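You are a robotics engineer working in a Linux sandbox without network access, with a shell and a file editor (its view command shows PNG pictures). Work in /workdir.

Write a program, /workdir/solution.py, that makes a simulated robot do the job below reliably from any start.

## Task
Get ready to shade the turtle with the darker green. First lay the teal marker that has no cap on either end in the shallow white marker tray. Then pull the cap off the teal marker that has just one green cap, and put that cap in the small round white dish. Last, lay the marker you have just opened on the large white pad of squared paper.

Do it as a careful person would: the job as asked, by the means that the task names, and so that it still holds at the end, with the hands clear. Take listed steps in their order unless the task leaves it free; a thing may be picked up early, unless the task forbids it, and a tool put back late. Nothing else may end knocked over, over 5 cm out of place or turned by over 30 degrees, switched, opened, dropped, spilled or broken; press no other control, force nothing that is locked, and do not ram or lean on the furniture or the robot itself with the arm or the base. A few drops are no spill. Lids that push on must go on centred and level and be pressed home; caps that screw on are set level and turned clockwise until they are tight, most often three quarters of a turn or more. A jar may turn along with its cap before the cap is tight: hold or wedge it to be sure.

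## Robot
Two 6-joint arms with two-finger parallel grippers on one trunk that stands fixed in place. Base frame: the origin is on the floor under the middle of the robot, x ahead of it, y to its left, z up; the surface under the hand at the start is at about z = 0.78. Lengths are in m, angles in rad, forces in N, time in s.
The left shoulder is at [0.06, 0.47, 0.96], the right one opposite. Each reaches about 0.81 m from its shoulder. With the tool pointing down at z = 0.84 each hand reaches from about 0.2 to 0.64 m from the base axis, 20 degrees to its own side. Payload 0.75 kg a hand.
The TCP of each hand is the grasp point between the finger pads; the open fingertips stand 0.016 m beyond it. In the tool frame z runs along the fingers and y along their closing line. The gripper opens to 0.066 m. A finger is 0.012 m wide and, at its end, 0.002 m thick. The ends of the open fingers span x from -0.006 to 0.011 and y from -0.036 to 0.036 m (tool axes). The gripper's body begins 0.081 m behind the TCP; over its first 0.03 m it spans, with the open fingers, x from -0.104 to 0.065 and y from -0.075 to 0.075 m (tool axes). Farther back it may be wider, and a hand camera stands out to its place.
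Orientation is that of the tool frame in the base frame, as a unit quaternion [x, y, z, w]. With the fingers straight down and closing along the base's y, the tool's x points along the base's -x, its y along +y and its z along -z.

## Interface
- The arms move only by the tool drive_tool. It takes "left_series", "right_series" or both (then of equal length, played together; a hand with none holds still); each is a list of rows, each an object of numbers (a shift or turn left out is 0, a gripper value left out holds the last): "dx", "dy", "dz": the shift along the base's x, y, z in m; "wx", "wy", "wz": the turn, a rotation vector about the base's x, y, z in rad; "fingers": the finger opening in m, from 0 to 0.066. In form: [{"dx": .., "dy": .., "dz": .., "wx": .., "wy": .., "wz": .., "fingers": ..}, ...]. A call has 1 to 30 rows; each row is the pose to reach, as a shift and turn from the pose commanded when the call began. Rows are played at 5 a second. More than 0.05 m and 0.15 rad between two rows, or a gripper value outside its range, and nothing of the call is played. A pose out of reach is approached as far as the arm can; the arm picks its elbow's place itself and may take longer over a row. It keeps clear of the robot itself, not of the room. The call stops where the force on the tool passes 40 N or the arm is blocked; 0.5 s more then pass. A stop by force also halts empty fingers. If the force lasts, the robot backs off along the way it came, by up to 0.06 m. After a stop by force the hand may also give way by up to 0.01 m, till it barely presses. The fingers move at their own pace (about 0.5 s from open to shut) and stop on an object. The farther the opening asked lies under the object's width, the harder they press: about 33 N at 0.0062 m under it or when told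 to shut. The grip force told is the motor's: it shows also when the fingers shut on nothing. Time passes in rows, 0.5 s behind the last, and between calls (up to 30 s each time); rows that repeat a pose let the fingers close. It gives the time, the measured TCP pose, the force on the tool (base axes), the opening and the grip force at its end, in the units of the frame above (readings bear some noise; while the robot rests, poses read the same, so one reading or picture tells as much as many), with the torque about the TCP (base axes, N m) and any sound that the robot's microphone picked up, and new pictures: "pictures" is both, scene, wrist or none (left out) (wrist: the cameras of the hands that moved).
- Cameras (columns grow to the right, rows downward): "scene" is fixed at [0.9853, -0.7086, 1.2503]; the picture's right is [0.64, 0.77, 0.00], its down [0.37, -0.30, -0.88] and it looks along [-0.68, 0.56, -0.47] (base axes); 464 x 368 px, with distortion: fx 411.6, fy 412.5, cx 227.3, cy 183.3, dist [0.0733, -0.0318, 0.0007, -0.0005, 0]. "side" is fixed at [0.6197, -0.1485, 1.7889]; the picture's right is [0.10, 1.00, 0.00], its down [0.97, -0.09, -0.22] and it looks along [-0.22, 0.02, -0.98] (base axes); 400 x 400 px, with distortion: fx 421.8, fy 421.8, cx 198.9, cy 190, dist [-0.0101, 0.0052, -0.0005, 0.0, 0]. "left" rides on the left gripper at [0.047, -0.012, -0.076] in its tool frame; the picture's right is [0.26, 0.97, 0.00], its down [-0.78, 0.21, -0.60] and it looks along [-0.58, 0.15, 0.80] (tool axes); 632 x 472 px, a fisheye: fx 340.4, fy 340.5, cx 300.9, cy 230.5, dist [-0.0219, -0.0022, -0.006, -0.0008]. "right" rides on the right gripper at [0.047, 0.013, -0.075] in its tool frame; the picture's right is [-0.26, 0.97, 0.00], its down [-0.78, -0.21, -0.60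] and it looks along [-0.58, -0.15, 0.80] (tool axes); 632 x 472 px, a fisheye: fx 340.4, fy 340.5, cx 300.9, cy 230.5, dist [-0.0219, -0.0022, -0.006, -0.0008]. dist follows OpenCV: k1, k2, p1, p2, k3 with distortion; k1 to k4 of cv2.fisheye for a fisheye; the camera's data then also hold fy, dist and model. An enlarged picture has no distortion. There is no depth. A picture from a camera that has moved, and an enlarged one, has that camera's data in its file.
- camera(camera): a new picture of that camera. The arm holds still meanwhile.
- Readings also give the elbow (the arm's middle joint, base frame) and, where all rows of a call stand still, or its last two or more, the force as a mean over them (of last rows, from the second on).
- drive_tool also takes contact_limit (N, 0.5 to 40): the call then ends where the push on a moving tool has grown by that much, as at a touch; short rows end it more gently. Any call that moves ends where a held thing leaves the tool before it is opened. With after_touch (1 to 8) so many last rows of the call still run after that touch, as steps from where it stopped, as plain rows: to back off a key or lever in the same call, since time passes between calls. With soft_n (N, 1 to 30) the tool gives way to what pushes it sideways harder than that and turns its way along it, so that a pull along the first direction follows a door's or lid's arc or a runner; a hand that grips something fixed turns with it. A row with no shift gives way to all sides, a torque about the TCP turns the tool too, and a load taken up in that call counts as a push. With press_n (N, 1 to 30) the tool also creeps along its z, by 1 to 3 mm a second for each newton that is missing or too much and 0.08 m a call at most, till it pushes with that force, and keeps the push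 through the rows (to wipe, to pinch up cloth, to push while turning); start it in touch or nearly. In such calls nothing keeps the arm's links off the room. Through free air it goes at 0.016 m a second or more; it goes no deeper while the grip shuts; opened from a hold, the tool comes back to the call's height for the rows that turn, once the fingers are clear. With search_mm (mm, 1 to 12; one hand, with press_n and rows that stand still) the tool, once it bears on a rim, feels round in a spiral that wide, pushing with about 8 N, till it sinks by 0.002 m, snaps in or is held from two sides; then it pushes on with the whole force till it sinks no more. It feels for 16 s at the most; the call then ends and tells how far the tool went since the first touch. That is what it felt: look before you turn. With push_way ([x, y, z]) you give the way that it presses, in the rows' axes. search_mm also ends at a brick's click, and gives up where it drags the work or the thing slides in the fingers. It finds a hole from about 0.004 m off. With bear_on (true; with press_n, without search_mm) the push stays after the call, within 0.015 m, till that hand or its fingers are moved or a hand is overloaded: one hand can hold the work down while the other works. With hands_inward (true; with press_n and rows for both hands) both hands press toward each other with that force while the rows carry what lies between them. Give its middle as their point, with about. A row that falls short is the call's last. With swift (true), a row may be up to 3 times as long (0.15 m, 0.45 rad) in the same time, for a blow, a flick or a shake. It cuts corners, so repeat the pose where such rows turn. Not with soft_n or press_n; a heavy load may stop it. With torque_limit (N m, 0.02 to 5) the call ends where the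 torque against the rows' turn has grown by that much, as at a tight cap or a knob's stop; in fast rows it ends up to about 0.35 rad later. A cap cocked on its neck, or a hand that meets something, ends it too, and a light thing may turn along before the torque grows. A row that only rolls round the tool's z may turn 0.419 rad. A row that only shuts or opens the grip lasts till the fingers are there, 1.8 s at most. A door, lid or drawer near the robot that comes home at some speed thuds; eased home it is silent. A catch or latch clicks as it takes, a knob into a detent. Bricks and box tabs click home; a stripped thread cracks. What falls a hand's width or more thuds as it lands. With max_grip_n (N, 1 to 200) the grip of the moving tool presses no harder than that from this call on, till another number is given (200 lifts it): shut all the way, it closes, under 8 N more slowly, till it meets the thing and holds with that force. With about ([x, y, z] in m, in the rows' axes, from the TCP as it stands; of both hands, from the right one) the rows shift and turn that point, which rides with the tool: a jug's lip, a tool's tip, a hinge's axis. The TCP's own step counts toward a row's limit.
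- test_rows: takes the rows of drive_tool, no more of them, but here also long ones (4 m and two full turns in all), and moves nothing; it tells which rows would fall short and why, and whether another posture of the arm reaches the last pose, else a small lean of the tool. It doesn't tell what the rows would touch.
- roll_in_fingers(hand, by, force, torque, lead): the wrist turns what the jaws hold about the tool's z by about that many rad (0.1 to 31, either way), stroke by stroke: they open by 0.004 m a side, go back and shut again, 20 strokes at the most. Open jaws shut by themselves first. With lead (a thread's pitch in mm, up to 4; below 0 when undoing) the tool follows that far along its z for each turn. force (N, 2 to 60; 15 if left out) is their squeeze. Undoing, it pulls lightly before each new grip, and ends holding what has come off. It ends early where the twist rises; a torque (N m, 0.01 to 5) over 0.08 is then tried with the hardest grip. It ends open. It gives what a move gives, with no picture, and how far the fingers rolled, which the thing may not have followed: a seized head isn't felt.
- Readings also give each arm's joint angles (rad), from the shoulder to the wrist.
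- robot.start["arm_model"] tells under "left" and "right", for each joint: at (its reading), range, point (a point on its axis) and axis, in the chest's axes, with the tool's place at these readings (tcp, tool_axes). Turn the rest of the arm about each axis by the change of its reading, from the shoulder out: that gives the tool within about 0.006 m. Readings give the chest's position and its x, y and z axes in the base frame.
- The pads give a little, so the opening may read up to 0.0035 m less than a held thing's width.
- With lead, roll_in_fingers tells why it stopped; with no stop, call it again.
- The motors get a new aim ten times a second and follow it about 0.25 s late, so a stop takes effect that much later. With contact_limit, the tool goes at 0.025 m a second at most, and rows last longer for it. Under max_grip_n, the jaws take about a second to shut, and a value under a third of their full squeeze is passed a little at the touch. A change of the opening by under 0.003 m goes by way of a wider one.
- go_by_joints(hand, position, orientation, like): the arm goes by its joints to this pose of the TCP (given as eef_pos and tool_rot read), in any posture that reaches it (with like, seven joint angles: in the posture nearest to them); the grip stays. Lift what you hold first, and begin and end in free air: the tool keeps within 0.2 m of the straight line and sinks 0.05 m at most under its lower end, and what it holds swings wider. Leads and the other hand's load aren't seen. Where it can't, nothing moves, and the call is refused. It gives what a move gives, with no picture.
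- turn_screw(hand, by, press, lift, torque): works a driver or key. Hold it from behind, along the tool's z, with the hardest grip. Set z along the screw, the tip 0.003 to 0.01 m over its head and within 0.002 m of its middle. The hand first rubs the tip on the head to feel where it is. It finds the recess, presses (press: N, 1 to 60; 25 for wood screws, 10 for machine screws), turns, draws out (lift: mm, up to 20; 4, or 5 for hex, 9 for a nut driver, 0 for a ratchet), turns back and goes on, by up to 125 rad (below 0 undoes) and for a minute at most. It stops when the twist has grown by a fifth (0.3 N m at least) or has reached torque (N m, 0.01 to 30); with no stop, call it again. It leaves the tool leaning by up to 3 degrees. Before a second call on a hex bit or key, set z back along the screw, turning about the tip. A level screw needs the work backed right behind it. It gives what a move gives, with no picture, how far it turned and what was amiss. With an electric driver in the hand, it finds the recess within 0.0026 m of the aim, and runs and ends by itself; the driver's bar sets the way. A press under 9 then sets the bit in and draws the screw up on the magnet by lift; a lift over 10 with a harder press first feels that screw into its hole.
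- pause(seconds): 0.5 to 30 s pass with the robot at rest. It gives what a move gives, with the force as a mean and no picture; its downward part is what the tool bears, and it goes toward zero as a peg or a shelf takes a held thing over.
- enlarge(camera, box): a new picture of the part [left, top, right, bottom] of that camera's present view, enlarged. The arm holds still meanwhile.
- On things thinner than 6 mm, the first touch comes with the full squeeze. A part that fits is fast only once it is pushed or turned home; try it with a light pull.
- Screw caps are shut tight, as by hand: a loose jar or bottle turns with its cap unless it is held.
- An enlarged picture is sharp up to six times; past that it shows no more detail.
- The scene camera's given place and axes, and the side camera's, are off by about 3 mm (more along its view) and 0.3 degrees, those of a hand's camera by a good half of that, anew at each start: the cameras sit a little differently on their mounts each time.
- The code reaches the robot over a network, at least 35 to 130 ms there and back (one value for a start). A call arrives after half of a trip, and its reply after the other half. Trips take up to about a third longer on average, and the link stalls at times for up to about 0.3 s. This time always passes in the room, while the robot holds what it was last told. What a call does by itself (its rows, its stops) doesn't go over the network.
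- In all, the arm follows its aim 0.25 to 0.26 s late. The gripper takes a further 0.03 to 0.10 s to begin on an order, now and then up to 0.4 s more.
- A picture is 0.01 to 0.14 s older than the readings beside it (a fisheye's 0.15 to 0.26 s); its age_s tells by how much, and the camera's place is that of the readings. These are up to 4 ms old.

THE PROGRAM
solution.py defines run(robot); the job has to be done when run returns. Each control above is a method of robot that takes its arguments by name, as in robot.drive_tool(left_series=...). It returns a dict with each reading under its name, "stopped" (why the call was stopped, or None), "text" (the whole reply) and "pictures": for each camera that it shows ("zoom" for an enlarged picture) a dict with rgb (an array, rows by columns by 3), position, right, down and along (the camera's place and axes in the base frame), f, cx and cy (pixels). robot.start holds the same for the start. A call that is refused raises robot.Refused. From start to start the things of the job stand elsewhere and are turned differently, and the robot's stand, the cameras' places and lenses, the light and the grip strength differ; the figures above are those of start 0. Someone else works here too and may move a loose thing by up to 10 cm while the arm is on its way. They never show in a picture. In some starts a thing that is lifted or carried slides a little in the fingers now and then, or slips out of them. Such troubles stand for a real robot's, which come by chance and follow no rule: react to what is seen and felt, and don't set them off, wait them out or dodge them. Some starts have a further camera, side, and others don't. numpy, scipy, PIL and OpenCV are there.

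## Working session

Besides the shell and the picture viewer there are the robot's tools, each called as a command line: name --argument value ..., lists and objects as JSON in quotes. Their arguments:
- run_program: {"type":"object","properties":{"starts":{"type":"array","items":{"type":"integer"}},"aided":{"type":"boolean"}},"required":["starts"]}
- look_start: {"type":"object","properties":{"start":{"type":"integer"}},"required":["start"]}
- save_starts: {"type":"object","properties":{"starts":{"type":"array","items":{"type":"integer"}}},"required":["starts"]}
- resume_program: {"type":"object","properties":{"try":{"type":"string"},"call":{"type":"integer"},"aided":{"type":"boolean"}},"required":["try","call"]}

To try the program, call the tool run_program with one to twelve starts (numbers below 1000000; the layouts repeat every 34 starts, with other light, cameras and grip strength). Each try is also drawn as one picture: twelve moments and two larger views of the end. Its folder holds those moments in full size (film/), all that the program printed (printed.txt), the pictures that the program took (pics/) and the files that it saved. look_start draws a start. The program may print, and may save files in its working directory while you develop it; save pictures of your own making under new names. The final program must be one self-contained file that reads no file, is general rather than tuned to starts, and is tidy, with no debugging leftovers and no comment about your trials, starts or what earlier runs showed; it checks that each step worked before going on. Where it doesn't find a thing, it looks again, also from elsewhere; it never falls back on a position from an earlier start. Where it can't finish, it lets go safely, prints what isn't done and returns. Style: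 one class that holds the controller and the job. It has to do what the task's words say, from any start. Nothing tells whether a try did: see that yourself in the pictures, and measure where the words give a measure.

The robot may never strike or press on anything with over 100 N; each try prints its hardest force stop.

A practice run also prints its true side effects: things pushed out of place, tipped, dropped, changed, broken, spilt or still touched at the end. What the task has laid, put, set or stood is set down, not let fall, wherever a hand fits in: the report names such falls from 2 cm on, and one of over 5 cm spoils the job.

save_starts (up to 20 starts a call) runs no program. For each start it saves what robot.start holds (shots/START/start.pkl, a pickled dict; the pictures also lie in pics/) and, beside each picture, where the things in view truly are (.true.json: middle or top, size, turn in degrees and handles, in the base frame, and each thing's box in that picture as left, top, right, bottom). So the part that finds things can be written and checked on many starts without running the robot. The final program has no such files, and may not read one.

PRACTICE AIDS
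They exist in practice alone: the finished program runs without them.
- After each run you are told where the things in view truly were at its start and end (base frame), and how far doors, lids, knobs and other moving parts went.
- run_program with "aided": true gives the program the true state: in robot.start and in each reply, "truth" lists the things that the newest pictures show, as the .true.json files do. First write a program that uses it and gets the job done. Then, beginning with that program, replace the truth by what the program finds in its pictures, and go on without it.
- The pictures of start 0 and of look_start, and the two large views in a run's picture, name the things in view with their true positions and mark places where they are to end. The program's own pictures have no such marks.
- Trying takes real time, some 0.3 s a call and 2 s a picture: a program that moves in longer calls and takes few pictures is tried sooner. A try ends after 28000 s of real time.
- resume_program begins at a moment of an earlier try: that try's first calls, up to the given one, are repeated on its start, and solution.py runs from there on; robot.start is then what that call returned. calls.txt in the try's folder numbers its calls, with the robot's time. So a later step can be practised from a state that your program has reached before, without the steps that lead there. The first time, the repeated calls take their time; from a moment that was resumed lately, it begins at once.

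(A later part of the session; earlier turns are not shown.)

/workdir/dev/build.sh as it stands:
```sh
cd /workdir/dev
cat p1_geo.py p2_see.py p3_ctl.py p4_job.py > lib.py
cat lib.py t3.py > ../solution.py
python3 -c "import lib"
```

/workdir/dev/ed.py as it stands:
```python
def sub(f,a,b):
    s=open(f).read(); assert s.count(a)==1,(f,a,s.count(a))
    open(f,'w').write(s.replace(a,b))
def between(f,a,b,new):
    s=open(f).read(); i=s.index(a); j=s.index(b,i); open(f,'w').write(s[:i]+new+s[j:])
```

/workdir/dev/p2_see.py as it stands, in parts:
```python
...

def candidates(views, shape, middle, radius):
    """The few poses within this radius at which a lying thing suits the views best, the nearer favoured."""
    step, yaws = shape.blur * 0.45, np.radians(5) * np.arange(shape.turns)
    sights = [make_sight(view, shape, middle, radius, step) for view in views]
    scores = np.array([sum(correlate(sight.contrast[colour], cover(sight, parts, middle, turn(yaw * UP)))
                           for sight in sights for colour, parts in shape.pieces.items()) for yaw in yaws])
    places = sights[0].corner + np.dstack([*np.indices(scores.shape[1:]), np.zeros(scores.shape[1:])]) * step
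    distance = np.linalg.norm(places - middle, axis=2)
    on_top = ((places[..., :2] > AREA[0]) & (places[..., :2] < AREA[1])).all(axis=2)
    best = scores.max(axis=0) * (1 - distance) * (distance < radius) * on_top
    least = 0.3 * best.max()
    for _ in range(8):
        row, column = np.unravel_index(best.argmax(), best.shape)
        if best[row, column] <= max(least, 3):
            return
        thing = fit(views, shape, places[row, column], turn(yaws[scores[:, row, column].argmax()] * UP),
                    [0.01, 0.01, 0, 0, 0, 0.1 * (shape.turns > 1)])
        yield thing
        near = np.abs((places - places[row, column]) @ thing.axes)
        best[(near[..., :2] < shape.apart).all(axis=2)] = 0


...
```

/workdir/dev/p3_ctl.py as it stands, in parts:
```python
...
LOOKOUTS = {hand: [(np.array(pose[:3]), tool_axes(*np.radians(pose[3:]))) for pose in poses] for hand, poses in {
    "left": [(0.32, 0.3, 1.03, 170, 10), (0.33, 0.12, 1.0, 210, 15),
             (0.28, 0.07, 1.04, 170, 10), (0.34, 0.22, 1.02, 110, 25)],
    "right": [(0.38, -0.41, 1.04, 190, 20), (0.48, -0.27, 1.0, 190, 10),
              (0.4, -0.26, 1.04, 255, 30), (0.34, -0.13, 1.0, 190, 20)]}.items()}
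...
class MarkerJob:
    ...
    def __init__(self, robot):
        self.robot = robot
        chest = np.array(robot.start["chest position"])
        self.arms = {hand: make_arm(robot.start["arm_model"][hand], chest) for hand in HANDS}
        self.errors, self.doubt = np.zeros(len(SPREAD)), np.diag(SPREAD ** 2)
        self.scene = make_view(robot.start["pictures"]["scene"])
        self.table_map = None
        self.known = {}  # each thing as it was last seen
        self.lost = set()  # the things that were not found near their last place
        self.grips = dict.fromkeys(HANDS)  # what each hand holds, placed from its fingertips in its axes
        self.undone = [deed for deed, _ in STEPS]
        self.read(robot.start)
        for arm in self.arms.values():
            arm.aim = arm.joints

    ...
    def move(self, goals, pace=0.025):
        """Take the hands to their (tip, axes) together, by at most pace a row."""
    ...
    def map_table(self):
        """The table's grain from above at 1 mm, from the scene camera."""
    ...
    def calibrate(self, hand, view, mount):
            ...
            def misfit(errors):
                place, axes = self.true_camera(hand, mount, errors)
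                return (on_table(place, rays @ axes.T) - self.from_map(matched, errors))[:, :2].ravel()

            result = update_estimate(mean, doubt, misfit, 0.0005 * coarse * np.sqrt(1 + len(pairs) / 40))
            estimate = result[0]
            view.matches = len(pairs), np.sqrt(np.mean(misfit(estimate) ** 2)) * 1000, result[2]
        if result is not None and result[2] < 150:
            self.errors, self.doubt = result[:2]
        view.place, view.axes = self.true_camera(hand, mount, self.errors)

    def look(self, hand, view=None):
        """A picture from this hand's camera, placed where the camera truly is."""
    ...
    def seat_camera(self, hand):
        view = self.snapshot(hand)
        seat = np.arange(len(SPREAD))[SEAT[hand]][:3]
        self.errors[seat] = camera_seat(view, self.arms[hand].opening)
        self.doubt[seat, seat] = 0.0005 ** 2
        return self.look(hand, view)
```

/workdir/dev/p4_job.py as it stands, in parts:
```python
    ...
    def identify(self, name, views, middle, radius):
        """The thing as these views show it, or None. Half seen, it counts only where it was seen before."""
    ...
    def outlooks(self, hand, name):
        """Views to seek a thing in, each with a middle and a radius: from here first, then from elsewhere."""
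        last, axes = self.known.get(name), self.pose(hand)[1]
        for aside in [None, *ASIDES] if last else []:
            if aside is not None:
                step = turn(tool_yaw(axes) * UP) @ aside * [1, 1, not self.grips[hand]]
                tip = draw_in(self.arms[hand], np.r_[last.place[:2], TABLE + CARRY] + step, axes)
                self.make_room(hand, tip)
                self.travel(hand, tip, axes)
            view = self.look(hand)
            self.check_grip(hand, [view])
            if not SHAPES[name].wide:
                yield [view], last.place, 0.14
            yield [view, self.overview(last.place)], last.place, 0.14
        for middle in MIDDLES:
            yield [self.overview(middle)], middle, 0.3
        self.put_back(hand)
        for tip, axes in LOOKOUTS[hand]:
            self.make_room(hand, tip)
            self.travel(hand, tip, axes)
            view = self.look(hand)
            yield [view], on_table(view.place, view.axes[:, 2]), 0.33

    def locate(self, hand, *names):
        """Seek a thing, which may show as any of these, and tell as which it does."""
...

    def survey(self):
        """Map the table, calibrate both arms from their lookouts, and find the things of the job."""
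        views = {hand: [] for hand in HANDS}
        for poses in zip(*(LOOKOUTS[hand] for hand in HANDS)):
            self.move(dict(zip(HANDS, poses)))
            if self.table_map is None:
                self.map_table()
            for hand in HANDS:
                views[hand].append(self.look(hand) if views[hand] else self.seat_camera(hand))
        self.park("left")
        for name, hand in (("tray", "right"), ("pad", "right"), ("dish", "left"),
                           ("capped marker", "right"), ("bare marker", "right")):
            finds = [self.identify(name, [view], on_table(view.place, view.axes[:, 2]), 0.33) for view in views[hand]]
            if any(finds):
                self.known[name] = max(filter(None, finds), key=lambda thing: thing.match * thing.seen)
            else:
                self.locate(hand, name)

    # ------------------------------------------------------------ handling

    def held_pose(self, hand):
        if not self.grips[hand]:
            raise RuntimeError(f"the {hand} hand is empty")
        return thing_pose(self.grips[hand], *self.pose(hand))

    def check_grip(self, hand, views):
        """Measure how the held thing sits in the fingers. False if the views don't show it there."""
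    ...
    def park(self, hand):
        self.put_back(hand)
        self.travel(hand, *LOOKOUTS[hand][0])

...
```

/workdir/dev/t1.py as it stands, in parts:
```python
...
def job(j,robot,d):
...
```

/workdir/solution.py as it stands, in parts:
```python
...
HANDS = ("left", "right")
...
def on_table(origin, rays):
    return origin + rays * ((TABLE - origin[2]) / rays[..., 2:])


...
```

View /tmp/a.png

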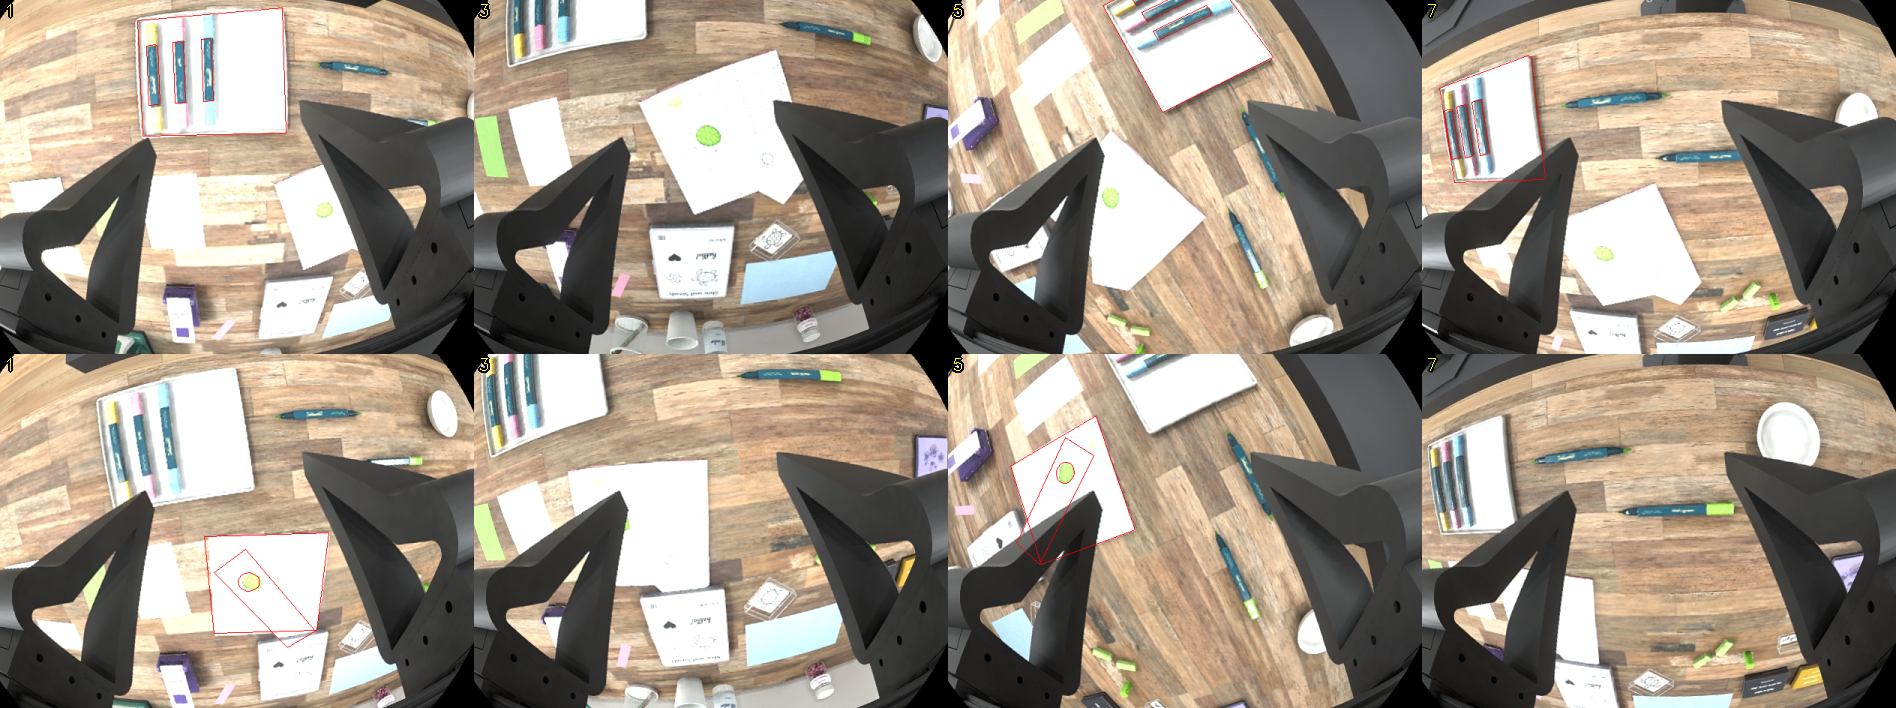

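```bash
cd /workdir/dev && python3 - <<'E'
from ed import *
between('p4_job.py','    def survey','    # ------------------------------------------------------------ handling','''    def survey(self):
        """Map the table, calibrate both arms from their lookouts, and find the things of the job."""
        views = {hand: {} for hand in HANDS}
        for lookout in (0, 1, 2, 3) * 2:
            if all(lookout in views[hand] for hand in HANDS):
                continue
            self.move({hand: LOOKOUTS[hand][lookout] for hand in HANDS})
            first = self.table_map is None
            if first:
                self.map_table()
            for hand in HANDS:
                view = self.seat_camera(hand) if first else self.look(hand)
                if hand in self.calibrated:
                    views[hand][lookout] = view
        if not all(views.values()):
            raise RuntimeError("the hand pictures don't match the scene camera's")
        self.park("left")
        for name, hand in (("tray", "right"), ("pad", "right"), ("dish", "left"),
                           ("capped marker", "right"), ("bare marker", "right")):
            finds = [self.identify(name, *outlook_from(view)) for view in views[hand].values()]
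            if any(finds):
                self.known[name] = max(filter(None, finds), key=lambda thing: thing.match * thing.seen)
            else:
                self.locate(hand, name)

''')
sub('p4_job.py','''            view = self.look(hand)
            yield [view], on_table(view.place, view.axes[:, 2]), 0.33
''','''            yield outlook_from(self.look(hand))
''')
sub('p2_see.py','''def candidates(views''','''def outlook_from(view):
    """The views, middle and radius for a search over all that a high view shows."""
    return [view], on_table(view.place, view.axes[:, 2]), 0.33


def candidates(views''')
sub('p3_ctl.py','''            self.errors, self.doubt = result[:2]
''','''            self.errors, self.doubt = result[:2]
            self.calibrated.add(hand)
''')
sub('p3_ctl.py','''        self.scene = make_view''','''        self.calibrated = set()  # the hands whose pictures have been matched to the table's map
        self.scene = make_view''')
E
sh build.sh; cat t4.py >> ../solution.py; cd .. && python3 -c "import solution" && rm -f log.txt
```

```text
(no output)
```

run_program --starts '[33,34,24,35,36,37,38,39]' --aided true

```text
start 33: the program ran to its end; ended at 521 s after 246 calls; force stops 0; side effects: none; picture: runs/015_start33/film.png
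truly, at the start (base frame, m): light green marker middle [0.32, -0.085, 0.786], turned 0.0 degrees; marker tray top [0.33, -0.32, 0.782], turned 90.0 degrees; dark green marker middle [0.4, 0.035, 0.787], turned 0.0 degrees; dark green brush tip cap middle [0.4, 0.082, 0.787], turned 0.0 degrees; bead dish top [0.466, 0.202, 0.787], turned 4.0 degrees; grid paper pad middle [0.561, -0.121, 0.782], turned -19.0 degrees; bead dish middle [0.466, 0.202, 0.797], turned 4.0 degrees; sky blue marker middle [0.313, -0.322, 0.791], turned 89.0 degrees; sky blue brush tip cap middle [0.266, -0.321, 0.791], turned 89.0 degrees; marker tray middle [0.33, -0.32, 0.786], turned 90.0 degrees; sky blue fine tip cap middle [0.39, -0.323, 0.791], turned -91.0 degrees; pink marker middle [0.315, -0.361, 0.791], turned 90.0 degrees; pink brush tip cap middle [0.268, -0.361, 0.791], turned 90.0 degrees; pink fine tip cap middle [0.392, -0.361, 0.791], turned -90.0 degrees; turtle card strip middle [0.528, -0.116, 0.784]; yellow marker middle [0.317, -0.4, 0.791], turned 91.0 degrees
truly, at the end (base frame, m): light green marker middle [0.343, -0.265, 0.79], turned -90.0 degrees; marker tray top [0.33, -0.32, 0.782], turned 90.0 degrees; dark green marker middle [0.615, -0.136, 0.79], turned -43.0 degrees; dark green brush tip cap middle [0.465, 0.202, 0.794], turned 0.0 degrees; bead dish top [0.466, 0.202, 0.787], turned 4.0 degrees; grid paper pad middle [0.561, -0.121, 0.782], turned -20.0 degrees; yellow fine tip cap middle [0.394, -0.399, 0.791], turned -89.0 degrees; pink fine tip cap middle [0.392, -0.361, 0.791], turned -90.0 degrees; yellow marker middle [0.317, -0.4, 0.791], turned 91.0 degrees; pink marker middle [0.315, -0.361, 0.791], turned 90.0 degrees; sky blue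 fine tip cap middle [0.39, -0.323, 0.791], turned -91.0 degrees; sky blue marker middle [0.313, -0.322, 0.791], turned 89.0 degrees; yellow brush tip cap middle [0.27, -0.401, 0.791], turned 91.0 degrees; marker tray middle [0.33, -0.32, 0.786], turned 90.0 degrees; pink brush tip cap middle [0.268, -0.361, 0.791], turned 90.0 degrees; bead dish middle [0.466, 0.202, 0.797], turned 4.0 degrees
truly, parts that move: spray button slides from 0 (shut) to 6 (open) mm: -0 at the start, -0 to -0 on the way, -0 at the end; turtle stamp case lid turns from 0 (shut) to 178 (open) degrees: -0 at the start, -0 to -0 on the way, -0 at the end; square punch ram slides from 0 (shut) to 8 (open) mm: -0 at the start, -0 to -0 on the way, -0 at the end
FAULTS {'bare marker': 0.62, 'capped marker': 0.38, 'cap': 0.53} {'bare marker': 0, 'capped marker': 1, 'tray': 1, 'pad': 0} pull  lift 
The bare marker has slipped out of the right hand.
Setback: a move was cut short.
The capped marker has slipped out of the right hand.
Setback: a move was cut short.
The cap has slipped out of the left hand.
Setback: a move was cut short.
The job is done.

start 34: the program ran to its end; ended at 414 s after 187 calls; force stops 0; side effects: light green marker was let fall 3 cm into its place; picture: runs/015_start34/film.png
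truly, at the start (base frame, m): light green marker middle [0.37, -0.135, 0.786], turned 0.0 degrees; marker tray top [0.38, -0.37, 0.782], turned 90.0 degrees; dark green marker middle [0.45, -0.015, 0.787], turned 0.0 degrees; dark green brush tip cap middle [0.45, 0.032, 0.787], turned 0.0 degrees; bead dish top [0.317, 0.202, 0.787], turned -169.0 degrees; grid paper pad middle [0.644, -0.244, 0.782], turned 1.0 degrees; bead dish middle [0.317, 0.202, 0.797], turned -169.0 degrees; sky blue marker middle [0.363, -0.372, 0.791], turned 89.0 degrees; sky blue fine tip cap middle [0.44, -0.373, 0.791], turned -91.0 degrees; marker tray middle [0.38, -0.37, 0.786], turned 90.0 degrees; sky blue brush tip cap middle [0.316, -0.371, 0.791], turned 89.0 degrees; pink marker middle [0.365, -0.411, 0.791], turned 90.0 degrees; pink fine tip cap middle [0.442, -0.411, 0.791], turned -90.0 degrees; pink brush tip cap middle [0.318, -0.411, 0.791], turned 90.0 degrees; yellow marker middle [0.367, -0.45, 0.791], turned 91.0 degrees; yellow fine tip cap middle [0.444, -0.449, 0.791], turned -89.0 degrees
truly, at the end (base frame, m): light green marker middle [0.398, -0.311, 0.79], turned -89.0 degrees; marker tray top [0.38, -0.37, 0.782], turned 90.0 degrees; dark green marker middle [0.674, -0.265, 0.79], turned -52.0 degrees; dark green brush tip cap middle [0.317, 0.198, 0.794], turned 0.0 degrees; bead dish top [0.317, 0.202, 0.787], turned -169.0 degrees; grid paper pad middle [0.644, -0.244, 0.782], turned 1.0 degrees; pink marker middle [0.365, -0.411, 0.791], turned 90.0 degrees; sky blue marker middle [0.363, -0.372, 0.791], turned 89.0 degrees; yellow marker middle [0.367, -0.45, 0.791], turned 91.0 degrees; bead dish middle [0.317, 0.202, 0.797], turned -169.0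 degrees; pink fine tip cap middle [0.442, -0.411, 0.791], turned -90.0 degrees; sky blue fine tip cap middle [0.44, -0.373, 0.791], turned -91.0 degrees; pink brush tip cap middle [0.318, -0.411, 0.791], turned 90.0 degrees; yellow fine tip cap middle [0.444, -0.449, 0.791], turned -89.0 degrees; marker tray middle [0.38, -0.37, 0.786], turned 90.0 degrees; yellow brush tip cap middle [0.32, -0.451, 0.791], turned 91.0 degrees
truly, parts that move: spray button slides from 0 (shut) to 6 (open) mm: -0 at the start, -0 to -0 on the way, -0 at the end; square punch lever turns from 0 (shut) to 20 (open) degrees: -0 at the start, -0 to -0 on the way, -0 at the end; turtle stamp case lid turns from 0 (shut) to 178 (open) degrees: -0 at the start, -0 to -0 on the way, -0 at the end; square punch ram slides from 0 (shut) to 8 (open) mm: -0 at the start, -0 to -0 on the way, -0 at the end
FAULTS {'bare marker': 0.98, 'capped marker': 0.38} {'capped marker': 0, 'pad': 2} pull  lift 
The bare marker has slipped out of the right hand.
Setback: a move was cut short.
The capped marker has slipped out of the right hand.
Setback: a move was cut short.
The job is done.

start 24: the program ran to its end; ended at 609 s after 292 calls; force stops 0; side effects: none; picture: runs/015_start24/film.png
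truly, at the start (base frame, m): light green marker middle [0.32, -0.235, 0.786], turned 0.0 degrees; marker tray top [0.33, -0.47, 0.782], turned 90.0 degrees; dark green marker middle [0.4, -0.115, 0.787], turned 0.0 degrees; dark green brush tip cap middle [0.4, -0.068, 0.787], turned 0.0 degrees; bead dish top [0.299, 0.077, 0.787], turned 105.0 degrees; grid paper pad middle [0.541, -0.197, 0.782], turned 90.0 degrees; bead dish middle [0.299, 0.077, 0.797], turned 105.0 degrees; sky blue fine tip cap middle [0.39, -0.473, 0.791], turned -91.0 degrees; pink fine tip cap middle [0.392, -0.511, 0.791], turned -90.0 degrees; sky blue marker middle [0.313, -0.472, 0.791], turned 89.0 degrees; marker tray middle [0.33, -0.47, 0.786], turned 90.0 degrees; pink marker middle [0.315, -0.511, 0.791], turned 90.0 degrees; yellow fine tip cap middle [0.394, -0.549, 0.791], turned -89.0 degrees; yellow marker middle [0.317, -0.55, 0.791], turned 91.0 degrees; sky blue brush tip cap middle [0.266, -0.471, 0.791], turned 89.0 degrees; pink brush tip cap middle [0.268, -0.511, 0.791], turned 90.0 degrees
truly, at the end (base frame, m): light green marker middle [0.341, -0.418, 0.79], turned -90.0 degrees; marker tray top [0.33, -0.47, 0.782], turned 90.0 degrees; dark green marker middle [0.588, -0.171, 0.79], turned -22.0 degrees; dark green brush tip cap middle [0.3, 0.076, 0.794], turned -114.0 degrees; bead dish top [0.299, 0.077, 0.787], turned 105.0 degrees; grid paper pad middle [0.541, -0.197, 0.782], turned 90.0 degrees; sky blue fine tip cap middle [0.39, -0.474, 0.791], turned -91.0 degrees; sky blue marker middle [0.313, -0.472, 0.791], turned 89.0 degrees; pink fine tip cap middle [0.392, -0.511, 0.791], turned -90.0 degrees; marker tray middle [0.33, -0.47, 0.786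], turned 90.0 degrees; pink marker middle [0.315, -0.511, 0.791], turned 90.0 degrees; sky blue brush tip cap middle [0.266, -0.471, 0.791], turned 89.0 degrees; yellow fine tip cap middle [0.394, -0.549, 0.791], turned -89.0 degrees; yellow marker middle [0.317, -0.551, 0.791], turned 91.0 degrees; pink brush tip cap middle [0.268, -0.511, 0.791], turned 90.0 degrees; stamp cleaner spray middle [0.53, 0.325, 0.83], turned -90.0 degrees
truly, parts that move: spray button slides from 0 (shut) to 6 (open) mm: -0 at the start, -0 to -0 on the way, -0 at the end; turtle stamp case lid turns from 0 (shut) to 178 (open) degrees: -0 at the start, -0 to -0 on the way, -0 at the end
FAULTS {'bare marker': 0.37, 'capped marker': 0.52, 'cap': 0.62, 'opened marker': 0.35} {'capped marker': 1} pull left lift 
The bare marker has slipped out of the right hand.
Setback: a move was cut short.
The capped marker has slipped out of the right hand.
Setback: a move was cut short.
The cap has slipped out of the left hand.
Setback: a move was cut short.
The opened marker has slipped out of the right hand.
Setback: a move was cut short.
The cap has slipped out of the left hand.
Setback: a move was cut short.
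The job is done.

start 35: the program ran to its end; ended at 493 s after 225 calls; force stops 0; side effects: light green marker was let fall 4 cm into its place; picture: runs/015_start35/film.png
truly, at the start (base frame, m): light green marker middle [0.37, -0.185, 0.786], turned 0.0 degrees; marker tray top [0.38, -0.42, 0.782], turned 90.0 degrees; dark green marker middle [0.45, -0.065, 0.787], turned 0.0 degrees; dark green brush tip cap middle [0.45, -0.018, 0.787], turned 0.0 degrees; bead dish top [0.427, 0.138, 0.787], turned 90.0 degrees; grid paper pad middle [0.607, -0.286, 0.782], turned 19.0 degrees; bead dish middle [0.427, 0.138, 0.797], turned 90.0 degrees; sky blue brush tip cap middle [0.316, -0.421, 0.791], turned 89.0 degrees; sky blue marker middle [0.363, -0.422, 0.791], turned 89.0 degrees; marker tray middle [0.38, -0.42, 0.786], turned 90.0 degrees; stamp scrubber middle [0.575, 0.24, 0.786], turned -88.0 degrees; sky blue fine tip cap middle [0.44, -0.423, 0.791], turned -91.0 degrees; pink brush tip cap middle [0.318, -0.461, 0.791], turned 90.0 degrees; pink marker middle [0.365, -0.461, 0.791], turned 90.0 degrees; pink fine tip cap middle [0.442, -0.461, 0.791], turned -90.0 degrees; yellow brush tip cap middle [0.32, -0.501, 0.791], turned 91.0 degrees
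truly, at the end (base frame, m): light green marker middle [0.394, -0.393, 0.79], turned -90.0 degrees; marker tray top [0.38, -0.42, 0.782], turned 90.0 degrees; dark green marker middle [0.639, -0.309, 0.79], turned -44.0 degrees; dark green brush tip cap middle [0.429, 0.14, 0.794], turned -1.0 degrees; bead dish top [0.427, 0.138, 0.787], turned 90.0 degrees; grid paper pad middle [0.607, -0.286, 0.782], turned 19.0 degrees; sky blue marker middle [0.363, -0.422, 0.791], turned 89.0 degrees; pink marker middle [0.365, -0.461, 0.791], turned 90.0 degrees; sky blue fine tip cap middle [0.44, -0.423, 0.791], turned -91.0 degrees; marker tray middle [0.38, -0.42, 0.786], turned 90.0 degrees; sky blue brush tip cap middle [0.316, -0.421, 0.791], turned 89.0 degrees; pink fine tip cap middle [0.442, -0.461, 0.791], turned -90.0 degrees; pink brush tip cap middle [0.318, -0.461, 0.791], turned 90.0 degrees; yellow marker middle [0.367, -0.5, 0.791], turned 91.0 degrees; yellow fine tip cap middle [0.444, -0.499, 0.791], turned -89.0 degrees; yellow brush tip cap middle [0.32, -0.501, 0.791], turned 91.0 degrees
truly, parts that move: spray button slides from 0 (shut) to 6 (open) mm: -0 at the start, -0 to -0 on the way, -0 at the end; turtle stamp case lid turns from 0 (shut) to 178 (open) degrees: -0 at the start, -0 to -0 on the way, -0 at the end; square punch lever turns from 0 (shut) to 20 (open) degrees: -0 at the start, -0 to -0 on the way, -0 at the end; square punch ram slides from 0 (shut) to 8 (open) mm: -0 at the start, -0 to -0 on the way, -0 at the end
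FAULTS {'bare marker': 0.75, 'cap': 0.24, 'opened marker': 0.59} {'capped marker': 2, 'dish': 1} pull  lift 
The bare marker has slipped out of the right hand.
Setback: a move was cut short.
The cap has slipped out of the left hand.
Setback: a move was cut short.
The opened marker has slipped out of the right hand.
Setback: a move was cut short.
The job is done.

start 36: the program ran to its end; ended at 686 s after 353 calls; force stops 0; side effects: none; picture: runs/015_start36/film.png
truly, at the start (base frame, m): light green marker middle [0.32, -0.235, 0.786], turned 0.0 degrees; marker tray top [0.33, -0.47, 0.782], turned 90.0 degrees; dark green marker middle [0.4, -0.115, 0.787], turned 0.0 degrees; dark green brush tip cap middle [0.4, -0.068, 0.787], turned 0.0 degrees; bead dish top [0.257, 0.011, 0.787], turned -6.0 degrees; grid paper pad middle [0.533, -0.29, 0.782], turned -92.0 degrees; bead dish middle [0.257, 0.011, 0.797], turned -6.0 degrees; sky blue marker middle [0.313, -0.472, 0.791], turned 89.0 degrees; sky blue fine tip cap middle [0.39, -0.473, 0.791], turned -91.0 degrees; pink marker middle [0.315, -0.511, 0.791], turned 90.0 degrees; marker tray middle [0.33, -0.47, 0.786], turned 90.0 degrees; pink fine tip cap middle [0.392, -0.511, 0.791], turned -90.0 degrees; sky blue brush tip cap middle [0.266, -0.471, 0.791], turned 89.0 degrees; pink brush tip cap middle [0.268, -0.511, 0.791], turned 90.0 degrees; yellow marker middle [0.317, -0.55, 0.791], turned 91.0 degrees; yellow fine tip cap middle [0.394, -0.549, 0.791], turned -89.0 degrees
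truly, at the end (base frame, m): light green marker middle [0.341, -0.419, 0.791], turned 38.0 degrees; marker tray top [0.33, -0.47, 0.782], turned 90.0 degrees; dark green marker middle [0.495, -0.292, 0.79], turned 35.0 degrees; dark green brush tip cap middle [0.243, -0.004, 0.794], turned 99.0 degrees; bead dish top [0.244, -0.004, 0.787], turned -14.0 degrees; grid paper pad middle [0.533, -0.29, 0.782], turned -92.0 degrees; spray button middle [0.53, 0.325, 0.892], slid to -0.0 (shut 0.0, open 0.006); sky blue fine tip cap middle [0.39, -0.473, 0.791], turned -91.0 degrees; sky blue marker middle [0.313, -0.472, 0.791], turned 89.0 degrees; pink fine tip cap middle [0.392, -0.511, 0.791], turned -90.0 degrees; marker tray middle [0.33, -0.47, 0.786], turned 90.0 degrees; pink marker middle [0.315, -0.511, 0.791], turned 90.0 degrees; sky blue brush tip cap middle [0.266, -0.471, 0.791], turned 89.0 degrees; stamp cleaner spray middle [0.53, 0.325, 0.83], turned -90.0 degrees; yellow fine tip cap middle [0.394, -0.549, 0.791], turned -89.0 degrees; yellow marker middle [0.317, -0.55, 0.791], turned 91.0 degrees
truly, parts that move: spray button slides from 0 (shut) to 6 (open) mm: -0 at the start, -0 to -0 on the way, -0 at the end
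FAULTS {'bare marker': 0.64, 'opened marker': 0.2} {'capped marker': 1, 'pad': 0, 'dish': 0} pull after lift capped marker
The bare marker has slipped out of the right hand.
Setback: a move was cut short.
The capped marker has slipped out of the right hand.
Setback: a move was cut short.
The cap has slipped out of the left hand.
Setback: a move was cut short.
Setback: the cap is no longer in the hand.
The opened marker has slipped out of the right hand.
Setback: a move was cut short.
The job is done.

start 37: the program ran to its end; ended at 598 s after 300 calls; force stops 0; side effects: none; picture: runs/015_start37/film.png
truly, at the start (base frame, m): light green marker middle [0.37, -0.185, 0.786], turned 0.0 degrees; marker tray top [0.38, -0.42, 0.782], turned 90.0 degrees; dark green marker middle [0.45, -0.065, 0.787], turned 0.0 degrees; dark green brush tip cap middle [0.45, -0.018, 0.787], turned 0.0 degrees; bead dish top [0.299, 0.025, 0.787], turned -101.0 degrees; grid paper pad middle [0.612, -0.31, 0.782], turned -97.0 degrees; bead dish middle [0.299, 0.025, 0.797], turned -101.0 degrees; sky blue marker middle [0.363, -0.422, 0.791], turned 89.0 degrees; sky blue fine tip cap middle [0.44, -0.423, 0.791], turned -91.0 degrees; marker tray middle [0.38, -0.42, 0.786], turned 90.0 degrees; sky blue brush tip cap middle [0.316, -0.421, 0.791], turned 89.0 degrees; pink marker middle [0.365, -0.461, 0.791], turned 90.0 degrees; pink fine tip cap middle [0.442, -0.461, 0.791], turned -90.0 degrees; pink brush tip cap middle [0.318, -0.461, 0.791], turned 90.0 degrees; yellow marker middle [0.367, -0.5, 0.791], turned 91.0 degrees; yellow fine tip cap middle [0.444, -0.499, 0.791], turned -89.0 degrees
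truly, at the end (base frame, m): light green marker middle [0.397, -0.368, 0.79], turned -90.0 degrees; marker tray top [0.38, -0.42, 0.782], turned 90.0 degrees; dark green marker middle [0.56, -0.298, 0.79], turned 10.0 degrees; dark green brush tip cap middle [0.298, 0.026, 0.794], turned -1.0 degrees; bead dish top [0.299, 0.025, 0.787], turned -101.0 degrees; grid paper pad middle [0.612, -0.31, 0.782], turned -97.0 degrees; sky blue marker middle [0.363, -0.422, 0.791], turned 89.0 degrees; pink marker middle [0.365, -0.461, 0.791], turned 90.0 degrees; sky blue fine tip cap middle [0.44, -0.423, 0.791], turned -91.0 degrees; marker tray middle [0.38, -0.42, 0.786], turned 90.0 degrees; sky blue brush tip cap middle [0.316, -0.421, 0.791], turned 89.0 degrees; pink fine tip cap middle [0.442, -0.461, 0.791], turned -90.0 degrees; pink brush tip cap middle [0.318, -0.461, 0.791], turned 90.0 degrees; yellow marker middle [0.367, -0.5, 0.791], turned 91.0 degrees; yellow fine tip cap middle [0.444, -0.499, 0.791], turned -89.0 degrees; yellow brush tip cap middle [0.32, -0.501, 0.791], turned 91.0 degrees
truly, parts that move: spray button slides from 0 (shut) to 6 (open) mm: -0 at the start, -0 to -0 on the way, -0 at the end; turtle stamp case lid turns from 0 (shut) to 178 (open) degrees: -0 at the start, -0 to -0 on the way, -0 at the end
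FAULTS {'capped marker': 0.85, 'opened marker': 0.58} {'capped marker': 0, 'tray': 2, 'pad': 0} pull left lift bare marker
The bare marker has slipped out of the right hand.
Setback: a move was cut short.
The capped marker has slipped out of the right hand.
Setback: a move was cut short.
The cap has slipped out of the left hand.
Setback: a move was cut short.
The opened marker has slipped out of the right hand.
Setback: a move was cut short.
The job is done.

start 38: the program ran to its end; ended at 527 s after 251 calls; force stops 0; side effects: light green marker was let fall 3 cm into its place; picture: runs/015_start38/film.png
truly, at the start (base frame, m): light green marker middle [0.37, -0.185, 0.786], turned 0.0 degrees; marker tray top [0.38, -0.42, 0.782], turned 90.0 degrees; dark green marker middle [0.45, -0.065, 0.787], turned 0.0 degrees; dark green brush tip cap middle [0.45, -0.018, 0.787], turned 0.0 degrees; bead dish top [0.404, 0.088, 0.787], turned 81.0 degrees; grid paper pad middle [0.608, -0.192, 0.782], turned 68.0 degrees; bead dish middle [0.404, 0.088, 0.797], turned 81.0 degrees; sky blue fine tip cap middle [0.44, -0.423, 0.791], turned -91.0 degrees; sky blue marker middle [0.363, -0.422, 0.791], turned 89.0 degrees; marker tray middle [0.38, -0.42, 0.786], turned 90.0 degrees; pink fine tip cap middle [0.442, -0.461, 0.791], turned -90.0 degrees; pink marker middle [0.365, -0.461, 0.791], turned 90.0 degrees; sky blue brush tip cap middle [0.316, -0.421, 0.791], turned 89.0 degrees; yellow fine tip cap middle [0.444, -0.499, 0.791], turned -89.0 degrees; pink brush tip cap middle [0.318, -0.461, 0.791], turned 90.0 degrees; yellow marker middle [0.367, -0.5, 0.791], turned 91.0 degrees
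truly, at the end (base frame, m): light green marker middle [0.402, -0.34, 0.79], turned -92.0 degrees; marker tray top [0.38, -0.42, 0.782], turned 90.0 degrees; dark green marker middle [0.663, -0.212, 0.79], turned -46.0 degrees; dark green brush tip cap middle [0.4, 0.087, 0.794], turned 1.0 degrees; bead dish top [0.404, 0.088, 0.787], turned 81.0 degrees; grid paper pad middle [0.608, -0.192, 0.782], turned 68.0 degrees; sky blue marker middle [0.363, -0.422, 0.791], turned 89.0 degrees; sky blue fine tip cap middle [0.44, -0.423, 0.791], turned -91.0 degrees; pink marker middle [0.365, -0.461, 0.791], turned 90.0 degrees; marker tray middle [0.38, -0.42, 0.786], turned 90.0 degrees; sky blue brush tip cap middle [0.316, -0.421, 0.791], turned 89.0 degrees; pink fine tip cap middle [0.442, -0.461, 0.791], turned -90.0 degrees; pink brush tip cap middle [0.318, -0.461, 0.791], turned 90.0 degrees; yellow marker middle [0.367, -0.5, 0.791], turned 91.0 degrees; yellow fine tip cap middle [0.444, -0.499, 0.791], turned -89.0 degrees; yellow brush tip cap middle [0.32, -0.501, 0.791], turned 91.0 degrees
truly, parts that move: spray button slides from 0 (shut) to 6 (open) mm: -0 at the start, -0 to -0 on the way, -0 at the end; turtle stamp case lid turns from 0 (shut) to 178 (open) degrees: -0 at the start, -0 to -0 on the way, -0 at the end
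FAULTS {'bare marker': 0.79, 'cap': 0.97, 'opened marker': 0.51} {'bare marker': 2, 'pad': 1} pull left lift capped marker
The bare marker has slipped out of the right hand.
Setback: a move was cut short.
The capped marker has slipped out of the right hand.
Setback: a move was cut short.
The cap has slipped out of the left hand.
Setback: a move was cut short.
The cap has slipped out of the left hand.
Setback: a move was cut short.
The opened marker has slipped out of the right hand.
Setback: a move was cut short.
The job is done.

start 39: the program ran to its end; ended at 614 s after 286 calls; force stops 0; side effects: light green marker was let fall 3 cm into its place; picture: runs/015_start39/film.png
truly, at the start (base frame, m): light green marker middle [0.32, -0.185, 0.786], turned 0.0 degrees; marker tray top [0.33, -0.42, 0.782], turned 90.0 degrees; dark green marker middle [0.4, -0.065, 0.787], turned 0.0 degrees; dark green brush tip cap middle [0.4, -0.018, 0.787], turned 0.0 degrees; bead dish top [0.409, 0.152, 0.787], turned 13.0 degrees; grid paper pad middle [0.536, -0.26, 0.782], turned -2.0 degrees; bead dish middle [0.409, 0.152, 0.797], turned 13.0 degrees; stamp scrubber middle [0.525, 0.24, 0.786], turned -88.0 degrees; light green fine tip cap middle [0.642, 0.003, 0.787], turned 61.0 degrees; sky blue brush tip cap middle [0.266, -0.421, 0.791], turned 89.0 degrees; sky blue marker middle [0.313, -0.422, 0.791], turned 89.0 degrees; marker tray middle [0.33, -0.42, 0.786], turned 90.0 degrees; sky blue fine tip cap middle [0.39, -0.423, 0.791], turned -91.0 degrees; pink brush tip cap middle [0.268, -0.461, 0.791], turned 90.0 degrees; pink marker middle [0.315, -0.461, 0.791], turned 90.0 degrees; dark green fine tip cap middle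 [0.67, 0.05, 0.797], turned -90.0 degrees
truly, at the end (base frame, m): light green marker middle [0.346, -0.338, 0.79], turned 95.0 degrees; marker tray top [0.33, -0.42, 0.782], turned 90.0 degrees; dark green marker middle [0.57, -0.28, 0.791], turned -55.0 degrees; dark green brush tip cap middle [0.409, 0.149, 0.794], turned -159.0 degrees; bead dish top [0.409, 0.152, 0.787], turned 13.0 degrees; grid paper pad middle [0.536, -0.26, 0.782], turned -2.0 degrees; spray button middle [0.53, 0.375, 0.892], slid to -0.0 (shut 0.0, open 0.006); sky blue fine tip cap middle [0.39, -0.423, 0.791], turned -91.0 degrees; pink fine tip cap middle [0.392, -0.461, 0.791], turned -90.0 degrees; sky blue marker middle [0.313, -0.422, 0.791], turned 89.0 degrees; pink marker middle [0.315, -0.461, 0.791], turned 90.0 degrees; yellow fine tip cap middle [0.394, -0.499, 0.791], turned -89.0 degrees; marker tray middle [0.33, -0.42, 0.786], turned 90.0 degrees; yellow marker middle [0.317, -0.5, 0.791], turned 91.0 degrees; sky blue brush tip cap middle [0.266, -0.421, 0.791], turned 89.0 degrees; pink brush tip cap middle [0.268, -0.461, 0.791], turned 90.0 degrees
truly, parts that move: spray button slides from 0 (shut) to 6 (open) mm: -0 at the start, -0 to -0 on the way, -0 at the end; turtle stamp case lid turns from 0 (shut) to 178 (open) degrees: -0 at the start, -0 to -0 on the way, -0 at the end; square punch ram slides from 0 (shut) to 8 (open) mm: -0 at the start, -0 to -0 on the way, -0 at the end
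FAULTS {'bare marker': 0.82, 'capped marker': 0.31, 'cap': 0.65, 'opened marker': 0.46} {'capped marker': 2, 'dish': 0} pull left lift capped marker
The bare marker has slipped out of the right hand.
Setback: a move was cut short.
The capped marker has slipped out of the right hand.
Setback: a move was cut short.
The cap has slipped out of the left hand.
Setback: a move was cut short.
The cap has slipped out of the left hand.
Setback: a move was cut short.
The opened marker has slipped out of the right hand.
Setback: a move was cut short.
The job is done.
```

```bash
cd /workdir/dev && awk '/FAULT shift dish/{f=1} f' ../runs/015_start36/log.txt | cut -c1-140 | head -90; grep -n "identify dish" ../runs/015_start36/log.txt | cut -c1-120
```

```text
##### FAULT shift dish [-61.5 -16.1   0. ]
   move left [199.2   2.8 827.2] yaw -130 err [-0.8  1.2  0.7] 0.4 F [9.0, -15.6, -4.0] op 0.0125 t 408.2
look 54 left call 203 [198.8   3.1 828.7] [21.0, 0.21, 2.7] off [ 0.7  0.4 -1.2 -2.5  2.4 -2. ] loc [-0.1 -0.5  0.6]
  grip left cap [54] OK m0.89 s0.35 shift [-0.4 -0.5  1.1] rot [-0. -0.  0.] pitch 0.1 ERR [-2.5 -0.6 -0.2] true yaw -75.0 tilt 90
      cand [253.7  11.2 813. ] 0 m0.93 s0.41 likely ?
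  identify dish [54] 0.14 0.0s NOT FOUND
      cand [254.3  11.5 813. ] 0 m0.66 s0.88 no checked
  identify dish [54, 55] 0.14 0.1s NOT FOUND
   move left [261.   29.6 824. ] yaw -130 err [ 0.3 -1.2  0.7] 0.2 F [-9.7, 13.4, 0.9] op 0.0122 t 413.1
look 56 left call 207 [261.2  28.3 824.4] [24.0, 0.48, 0.78] off [ 0.7  0.4 -1.2 -2.5  2.4 -2. ] loc [-0.4 -0.4  0.1]
  grip left cap [56] OK m0.76 s0.70 shift [-0.  -0.7  0.5] rot [0. 0. 0.] pitch 0.0 ERR [-3.6  0.5 -1.1] true yaw -135.0 tilt 90
      cand [254.6  11.6 813. ] 0 m0.93 s0.47 likely checked
  identify dish [56] 0.14 0.0s NOT FOUND
      cand [254.6  11.6 813. ] 0 m0.66 s0.83 no checked
  identify dish [56, 57] 0.14 0.1s NOT FOUND
   TEXT left hand out of reach, approached as far as the arm can: row 9 (row 9: the arm would meet the robot's body; short by 0.01 m and 0.0
   move left [131.3 -31.  824. ] yaw -130 err [60.5 26.2 -1.2] 2.0 F [8.3, 12.8, -0.6] op 0.0122 t 417.4
look 58 left call 211 [192.3  -4.8 823.5] [18.0, 0.11, 1.46] off [ 0.7  0.4 -1.3 -2.5  2.4 -2.1] loc [-0.1 -0.2  0.7]
  grip left cap [58] OK m0.89 s0.30 shift [ 0.  -0.   0.5] rot [ 0.  -0.   0.3] pitch -0.9 ERR [-2.7 -0.3 -1.1] true yaw 31.0 tilt 89
      cand [253.7  10.9 813. ] 0 m0.95 s0.28 no ?
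      cand [ 208.9 -107.7  813. ] 0 m0.33 s0.39 no checked
  identify dish [58] 0.14 0.1s NOT FOUND
      cand [253.7  10.9 813. ] 0 m0.64 s0.85 no checked
  identify dish [58, 59] 0.14 0.0s NOT FOUND
      cand [ 476.4 -197.8  813. ] 0 m0.25 s0.99 no checked
      cand [ 474.1 -271.6  813. ] 0 m0.37 s1.00 no checked
      cand [ 517.8 -460.7  813. ] 0 m0.35 s1.00 no checked
      cand [ 287.4 -396.   813. ] 0 m0.26 s0.82 no checked
      cand [ 522.9 -553.4  813. ] 0 m0.33 s1.00 no checked
      cand [ 379.1 -399.1  813. ] 0 m0.30 s0.83 no checked
      cand [ 566.2 -275.1  813. ] 0 m0.30 s1.00 no checked
      cand [ 288.3 -473.4  813. ] 0 m0.25 s0.89 no checked
  identify dish [60] 0.3 0.5s NOT FOUND
      cand [ 479.2 -176.8  813. ] 0 m0.36 s0.99 no checked
      cand [ 474.4 -271.6  813. ] 0 m0.37 s1.00 no checked
      cand [ 566.2 -276.8  813. ] 0 m0.29 s1.00 no checked
      cand [ 569.5 -222.9  813. ] 0 m0.21 s1.00 no checked
      cand [ 195.4 -228.   813. ] 0 m0.45 s0.49 no checked
      cand [254.4  12.4 813. ] 0 m0.45 s0.59 no checked
      cand [ 287.4 -376.5  813. ] 0 m0.22 s0.84 no checked
      cand [ 379.1 -368.7  813. ] 0 m0.27 s0.83 no checked
  identify dish [61] 0.3 0.2s NOT FOUND
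      cand [254.5  11.8 813. ] 0 m0.55 s0.80 no checked
      cand [ 479.5 -176.3  813. ] 0 m0.35 s1.00 no checked
  identify dish [62] 0.3 0.1s NOT FOUND
   move left [328.3  21.7 824. ] yaw -134 err [-16.5  -5.3   9. ] 2.0 F [-12.8, 14.3, 1.3] op 0.0122 t 423.8
   move left [311.8  16.4 785.8] yaw -135 err [ 3.9 -0.6  3.1] 0.8 F [4.2, -2.8, 7.7] op 0.0122 t 426.4
   TRUTH-MOVED dark green brush tip cap [0.311, 0.009, 0.793] -138.0 -> [0.325, 0.025, 0.787] 42.0
   fingers left 0.026 0.0263 0.0
   move left [314.   16.5 870. ] yaw -135 err [-1.9  1.8 -3.3] 0.5 F [0.1, -0.9, -9.0] op 0.0263 t 431.1
   move left [ 320.  300. 1030.] yaw 170 err [-3.5 -2.2 -0.9] 0.9 F [12.3, -8.2, 3.3] op 0.0263 t 435.5
look 63 left call 222 [ 316.2  298.7 1028. ] [49.0, 0.37, 1.34] off [ 0.7  0.4 -1.2 -2.5  2.4 -2.1] loc [-0.2  0.4 -0.1]
      cand [740.2 186.9 813. ] 0 m0.49 s0.65 no checked
      cand [548.4 354.  813. ] 0 m0.30 s0.69 no checked
      cand [539.4 307.1 813. ] 0 m0.21 s0.97 no checked
      cand [749.5 416.6 813. ] 0 m0.52 s0.53 no checked
      cand [659.1 416.4 813. ] 0 m0.50 s0.42 no checked
      cand [501.4 239.5 813. ] 0 m0.30 s0.49 no checked
      cand [605.7 306.9 813. ] 0 m0.13 s0.99 no checked
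      cand [580.5 247.1 813. ] 0 m0.16 s0.67 no checked
  identify dish [63] 0.33 0.8s NOT FOUND
   move left [ 330.  120. 1000.] yaw -150 err [0.5 0.5 0.7] 0.4 F [-11.2, 12.5, -4.3] op 0.0263 t 440.8
look 64 left call 225 [ 331.   119.7 1001. ] [128.0, 0.29, 0.22] off [ 0.7  0.4 -1.2 -2.5  2.4 -2.1] loc [ 0.2  0.  -0.1]
      cand [507.4 202.2 813. ] 0 m0.73 s0.36 likely checked
      cand [546.9 314.1 813. ] 0 m0.22 s1.00 no checked
      cand [641.  405.3 813. ] 0 m0.16 s0.98 no checked
      cand [526.2 359.3 813. ] 0 m0.23 s0.83 no checked
      cand [296.7  55.5 813. ] 0 m0.21 s0.83 no checked
      cand [353.4  11.9 813. ] 0 m0.14 s0.98 no checked
      cand [243.   -2.8 813. ] 0 m0.87 s0.14 no ?
      cand [621.8 212.2 813. ] 0 m0.30 s0.36 no ?
  identify dish [64] 0.33 0.2s NOT FOUND
   move left [ 280.   70. 1040.] yaw 170 err [ 1.5 -0.3  1.2] 0.3 F [-11.6, 19.7, -11.5] op 0.0263 t 447.0
look 65 left call 228 [ 282.    69.8 1042.1] [193.0, 0.35, 3.8] off [ 0.7  0.4 -1.2 -2.5  2.4 -2.1] loc [0.7 0.3 0.6]
      cand [241.6  -3.1 813. ] 0 m0.87 s0.87 likely checked
  identify dish [65] 0.33 0.1s FOUND m0.87 s0.87 ERR [-2.4  0.9  0. ] true yaw -14.0 tilt 0
##### Setback: the cap is no longer in the hand.
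   move left [310.1  10.1 883.5] yaw -134 err [-0.2  0.5 -1. ] 0.4 F [2.7, -4.4, 6.3] op 0.0263 t 454.7
   fingers left 0.066 0.0661 0.0
look 66 left call 232 [309.6  10.8 881.1] [90.0, 0.2, 0.14] off [ 0.7  0.4 -1.2 -2.5  2.4 -2.1] loc [ 0.  -0.1  0.1]
      cand [322.5  25.7 786.5] 46 m0.86 s1.00 likely checked
  identify cap [66] 0.14 0.3s FOUND m0.86 s1.00 ERR [-2.5  0.7 -0.5] true yaw 42.0 tilt 90
look 67 left call 234 [309.6  11.2 880. ] [88.0, 0.22, 0.29] off [ 0.7  0.4 -1.2 -2.5  2.4 -2.1] loc [ 0.3 -0.1 -0.1]
      cand [241.8  -3.2 813. ] 0 m0.92 s0.69 likely checked
  identify dish [67] 0.14 0.0s FOUND m0.92 s0.69 ERR [-2.2  0.8  0. ] true yaw -14.0 tilt 0
   fingers left 0.034 0.034 0.1
   move left [323.5  26.8 870. ] yaw -134 err [-0.4 -0.1 -0.5] 0.4 F [13.8, -17.4, -1.5] op 0.034 t 464.6
   move left [323.5  26.8 861.5] yaw -134 err [ 0.7  1.  -2.2] 0.4 F [-6.5, 8.3, 1.4] op 0.034 t 466.3
   move left [323.5  26.8 853.5] yaw -134 err [-0.8 -0.5  1.7] 0.3 F [-0.6, 1.1, 4.7] op 0.034 t 467.9
look 68 left call 240 [322.2  26.3 855.2] [49.0, 0.19, 0.08] off [ 0.7  0.4 -1.2 -2.5  2.4 -2.1] loc [-0.1 -0.1  0.1]
62:  identify dish [2] 0.33 0.5s NOT FOUND
64:  identify dish [4] 0.33 0.1s FOUND m0.88 s0.90 ERR [-3.9 -0.5  0. ] true yaw -6.0 tilt 0
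73:  identify dish [6] 0.33 0.4s NOT FOUND
82:  identify dish [8] 0.33 0.6s NOT FOUND
294:  identify dish [49] 0.14 0.0s FOUND m0.86 s0.58 ERR [-2.6  0.6  0. ] true yaw -6.0 tilt 0
321:  identify dish [54] 0.14 0.0s NOT FOUND
323:  identify dish [54, 55] 0.14 0.1s NOT FOUND
328:  identify dish [56] 0.14 0.0s NOT FOUND
330:  identify dish [56, 57] 0.14 0.1s NOT FOUND
337:  identify dish [58] 0.14 0.1s NOT FOUND
339:  identify dish [58, 59] 0.14 0.0s NOT FOUND
348:  identify dish [60] 0.3 0.5s NOT FOUND
357:  identify dish [61] 0.3 0.2s NOT FOUND
360:  identify dish [62] 0.3 0.1s NOT FOUND
376:  identify dish [63] 0.33 0.8s NOT FOUND
387:  identify dish [64] 0.33 0.2s NOT FOUND
391:  identify dish [65] 0.33 0.1s FOUND m0.87 s0.87 ERR [-2.4  0.9  0. ] true yaw -14.0 tilt 0
400:  identify dish [67] 0.14 0.0s FOUND m0.92 s0.69 ERR [-2.2  0.8  0. ] true yaw -14.0 tilt 0
426:  identify dish [72] 0.14 0.0s FOUND m0.90 s0.52 ERR [-3.   0.2  0. ] true yaw -14.0 tilt 0
432:  identify dish [73] 0.14 0.0s FOUND m0.92 s0.40 ERR [-2.   0.6  0. ] true yaw -14.0 tilt 0
442:  identify dish [75] 0.14 0.0s FOUND m0.93 s0.83 ERR [-2.8  0.6  0. ] true yaw -14.0 tilt 0
541:  identify dish [99] 0.14 0.0s FOUND m0.93 s0.81 ERR [-2.9  0.3  0. ] true yaw -14.0 tilt 0
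```

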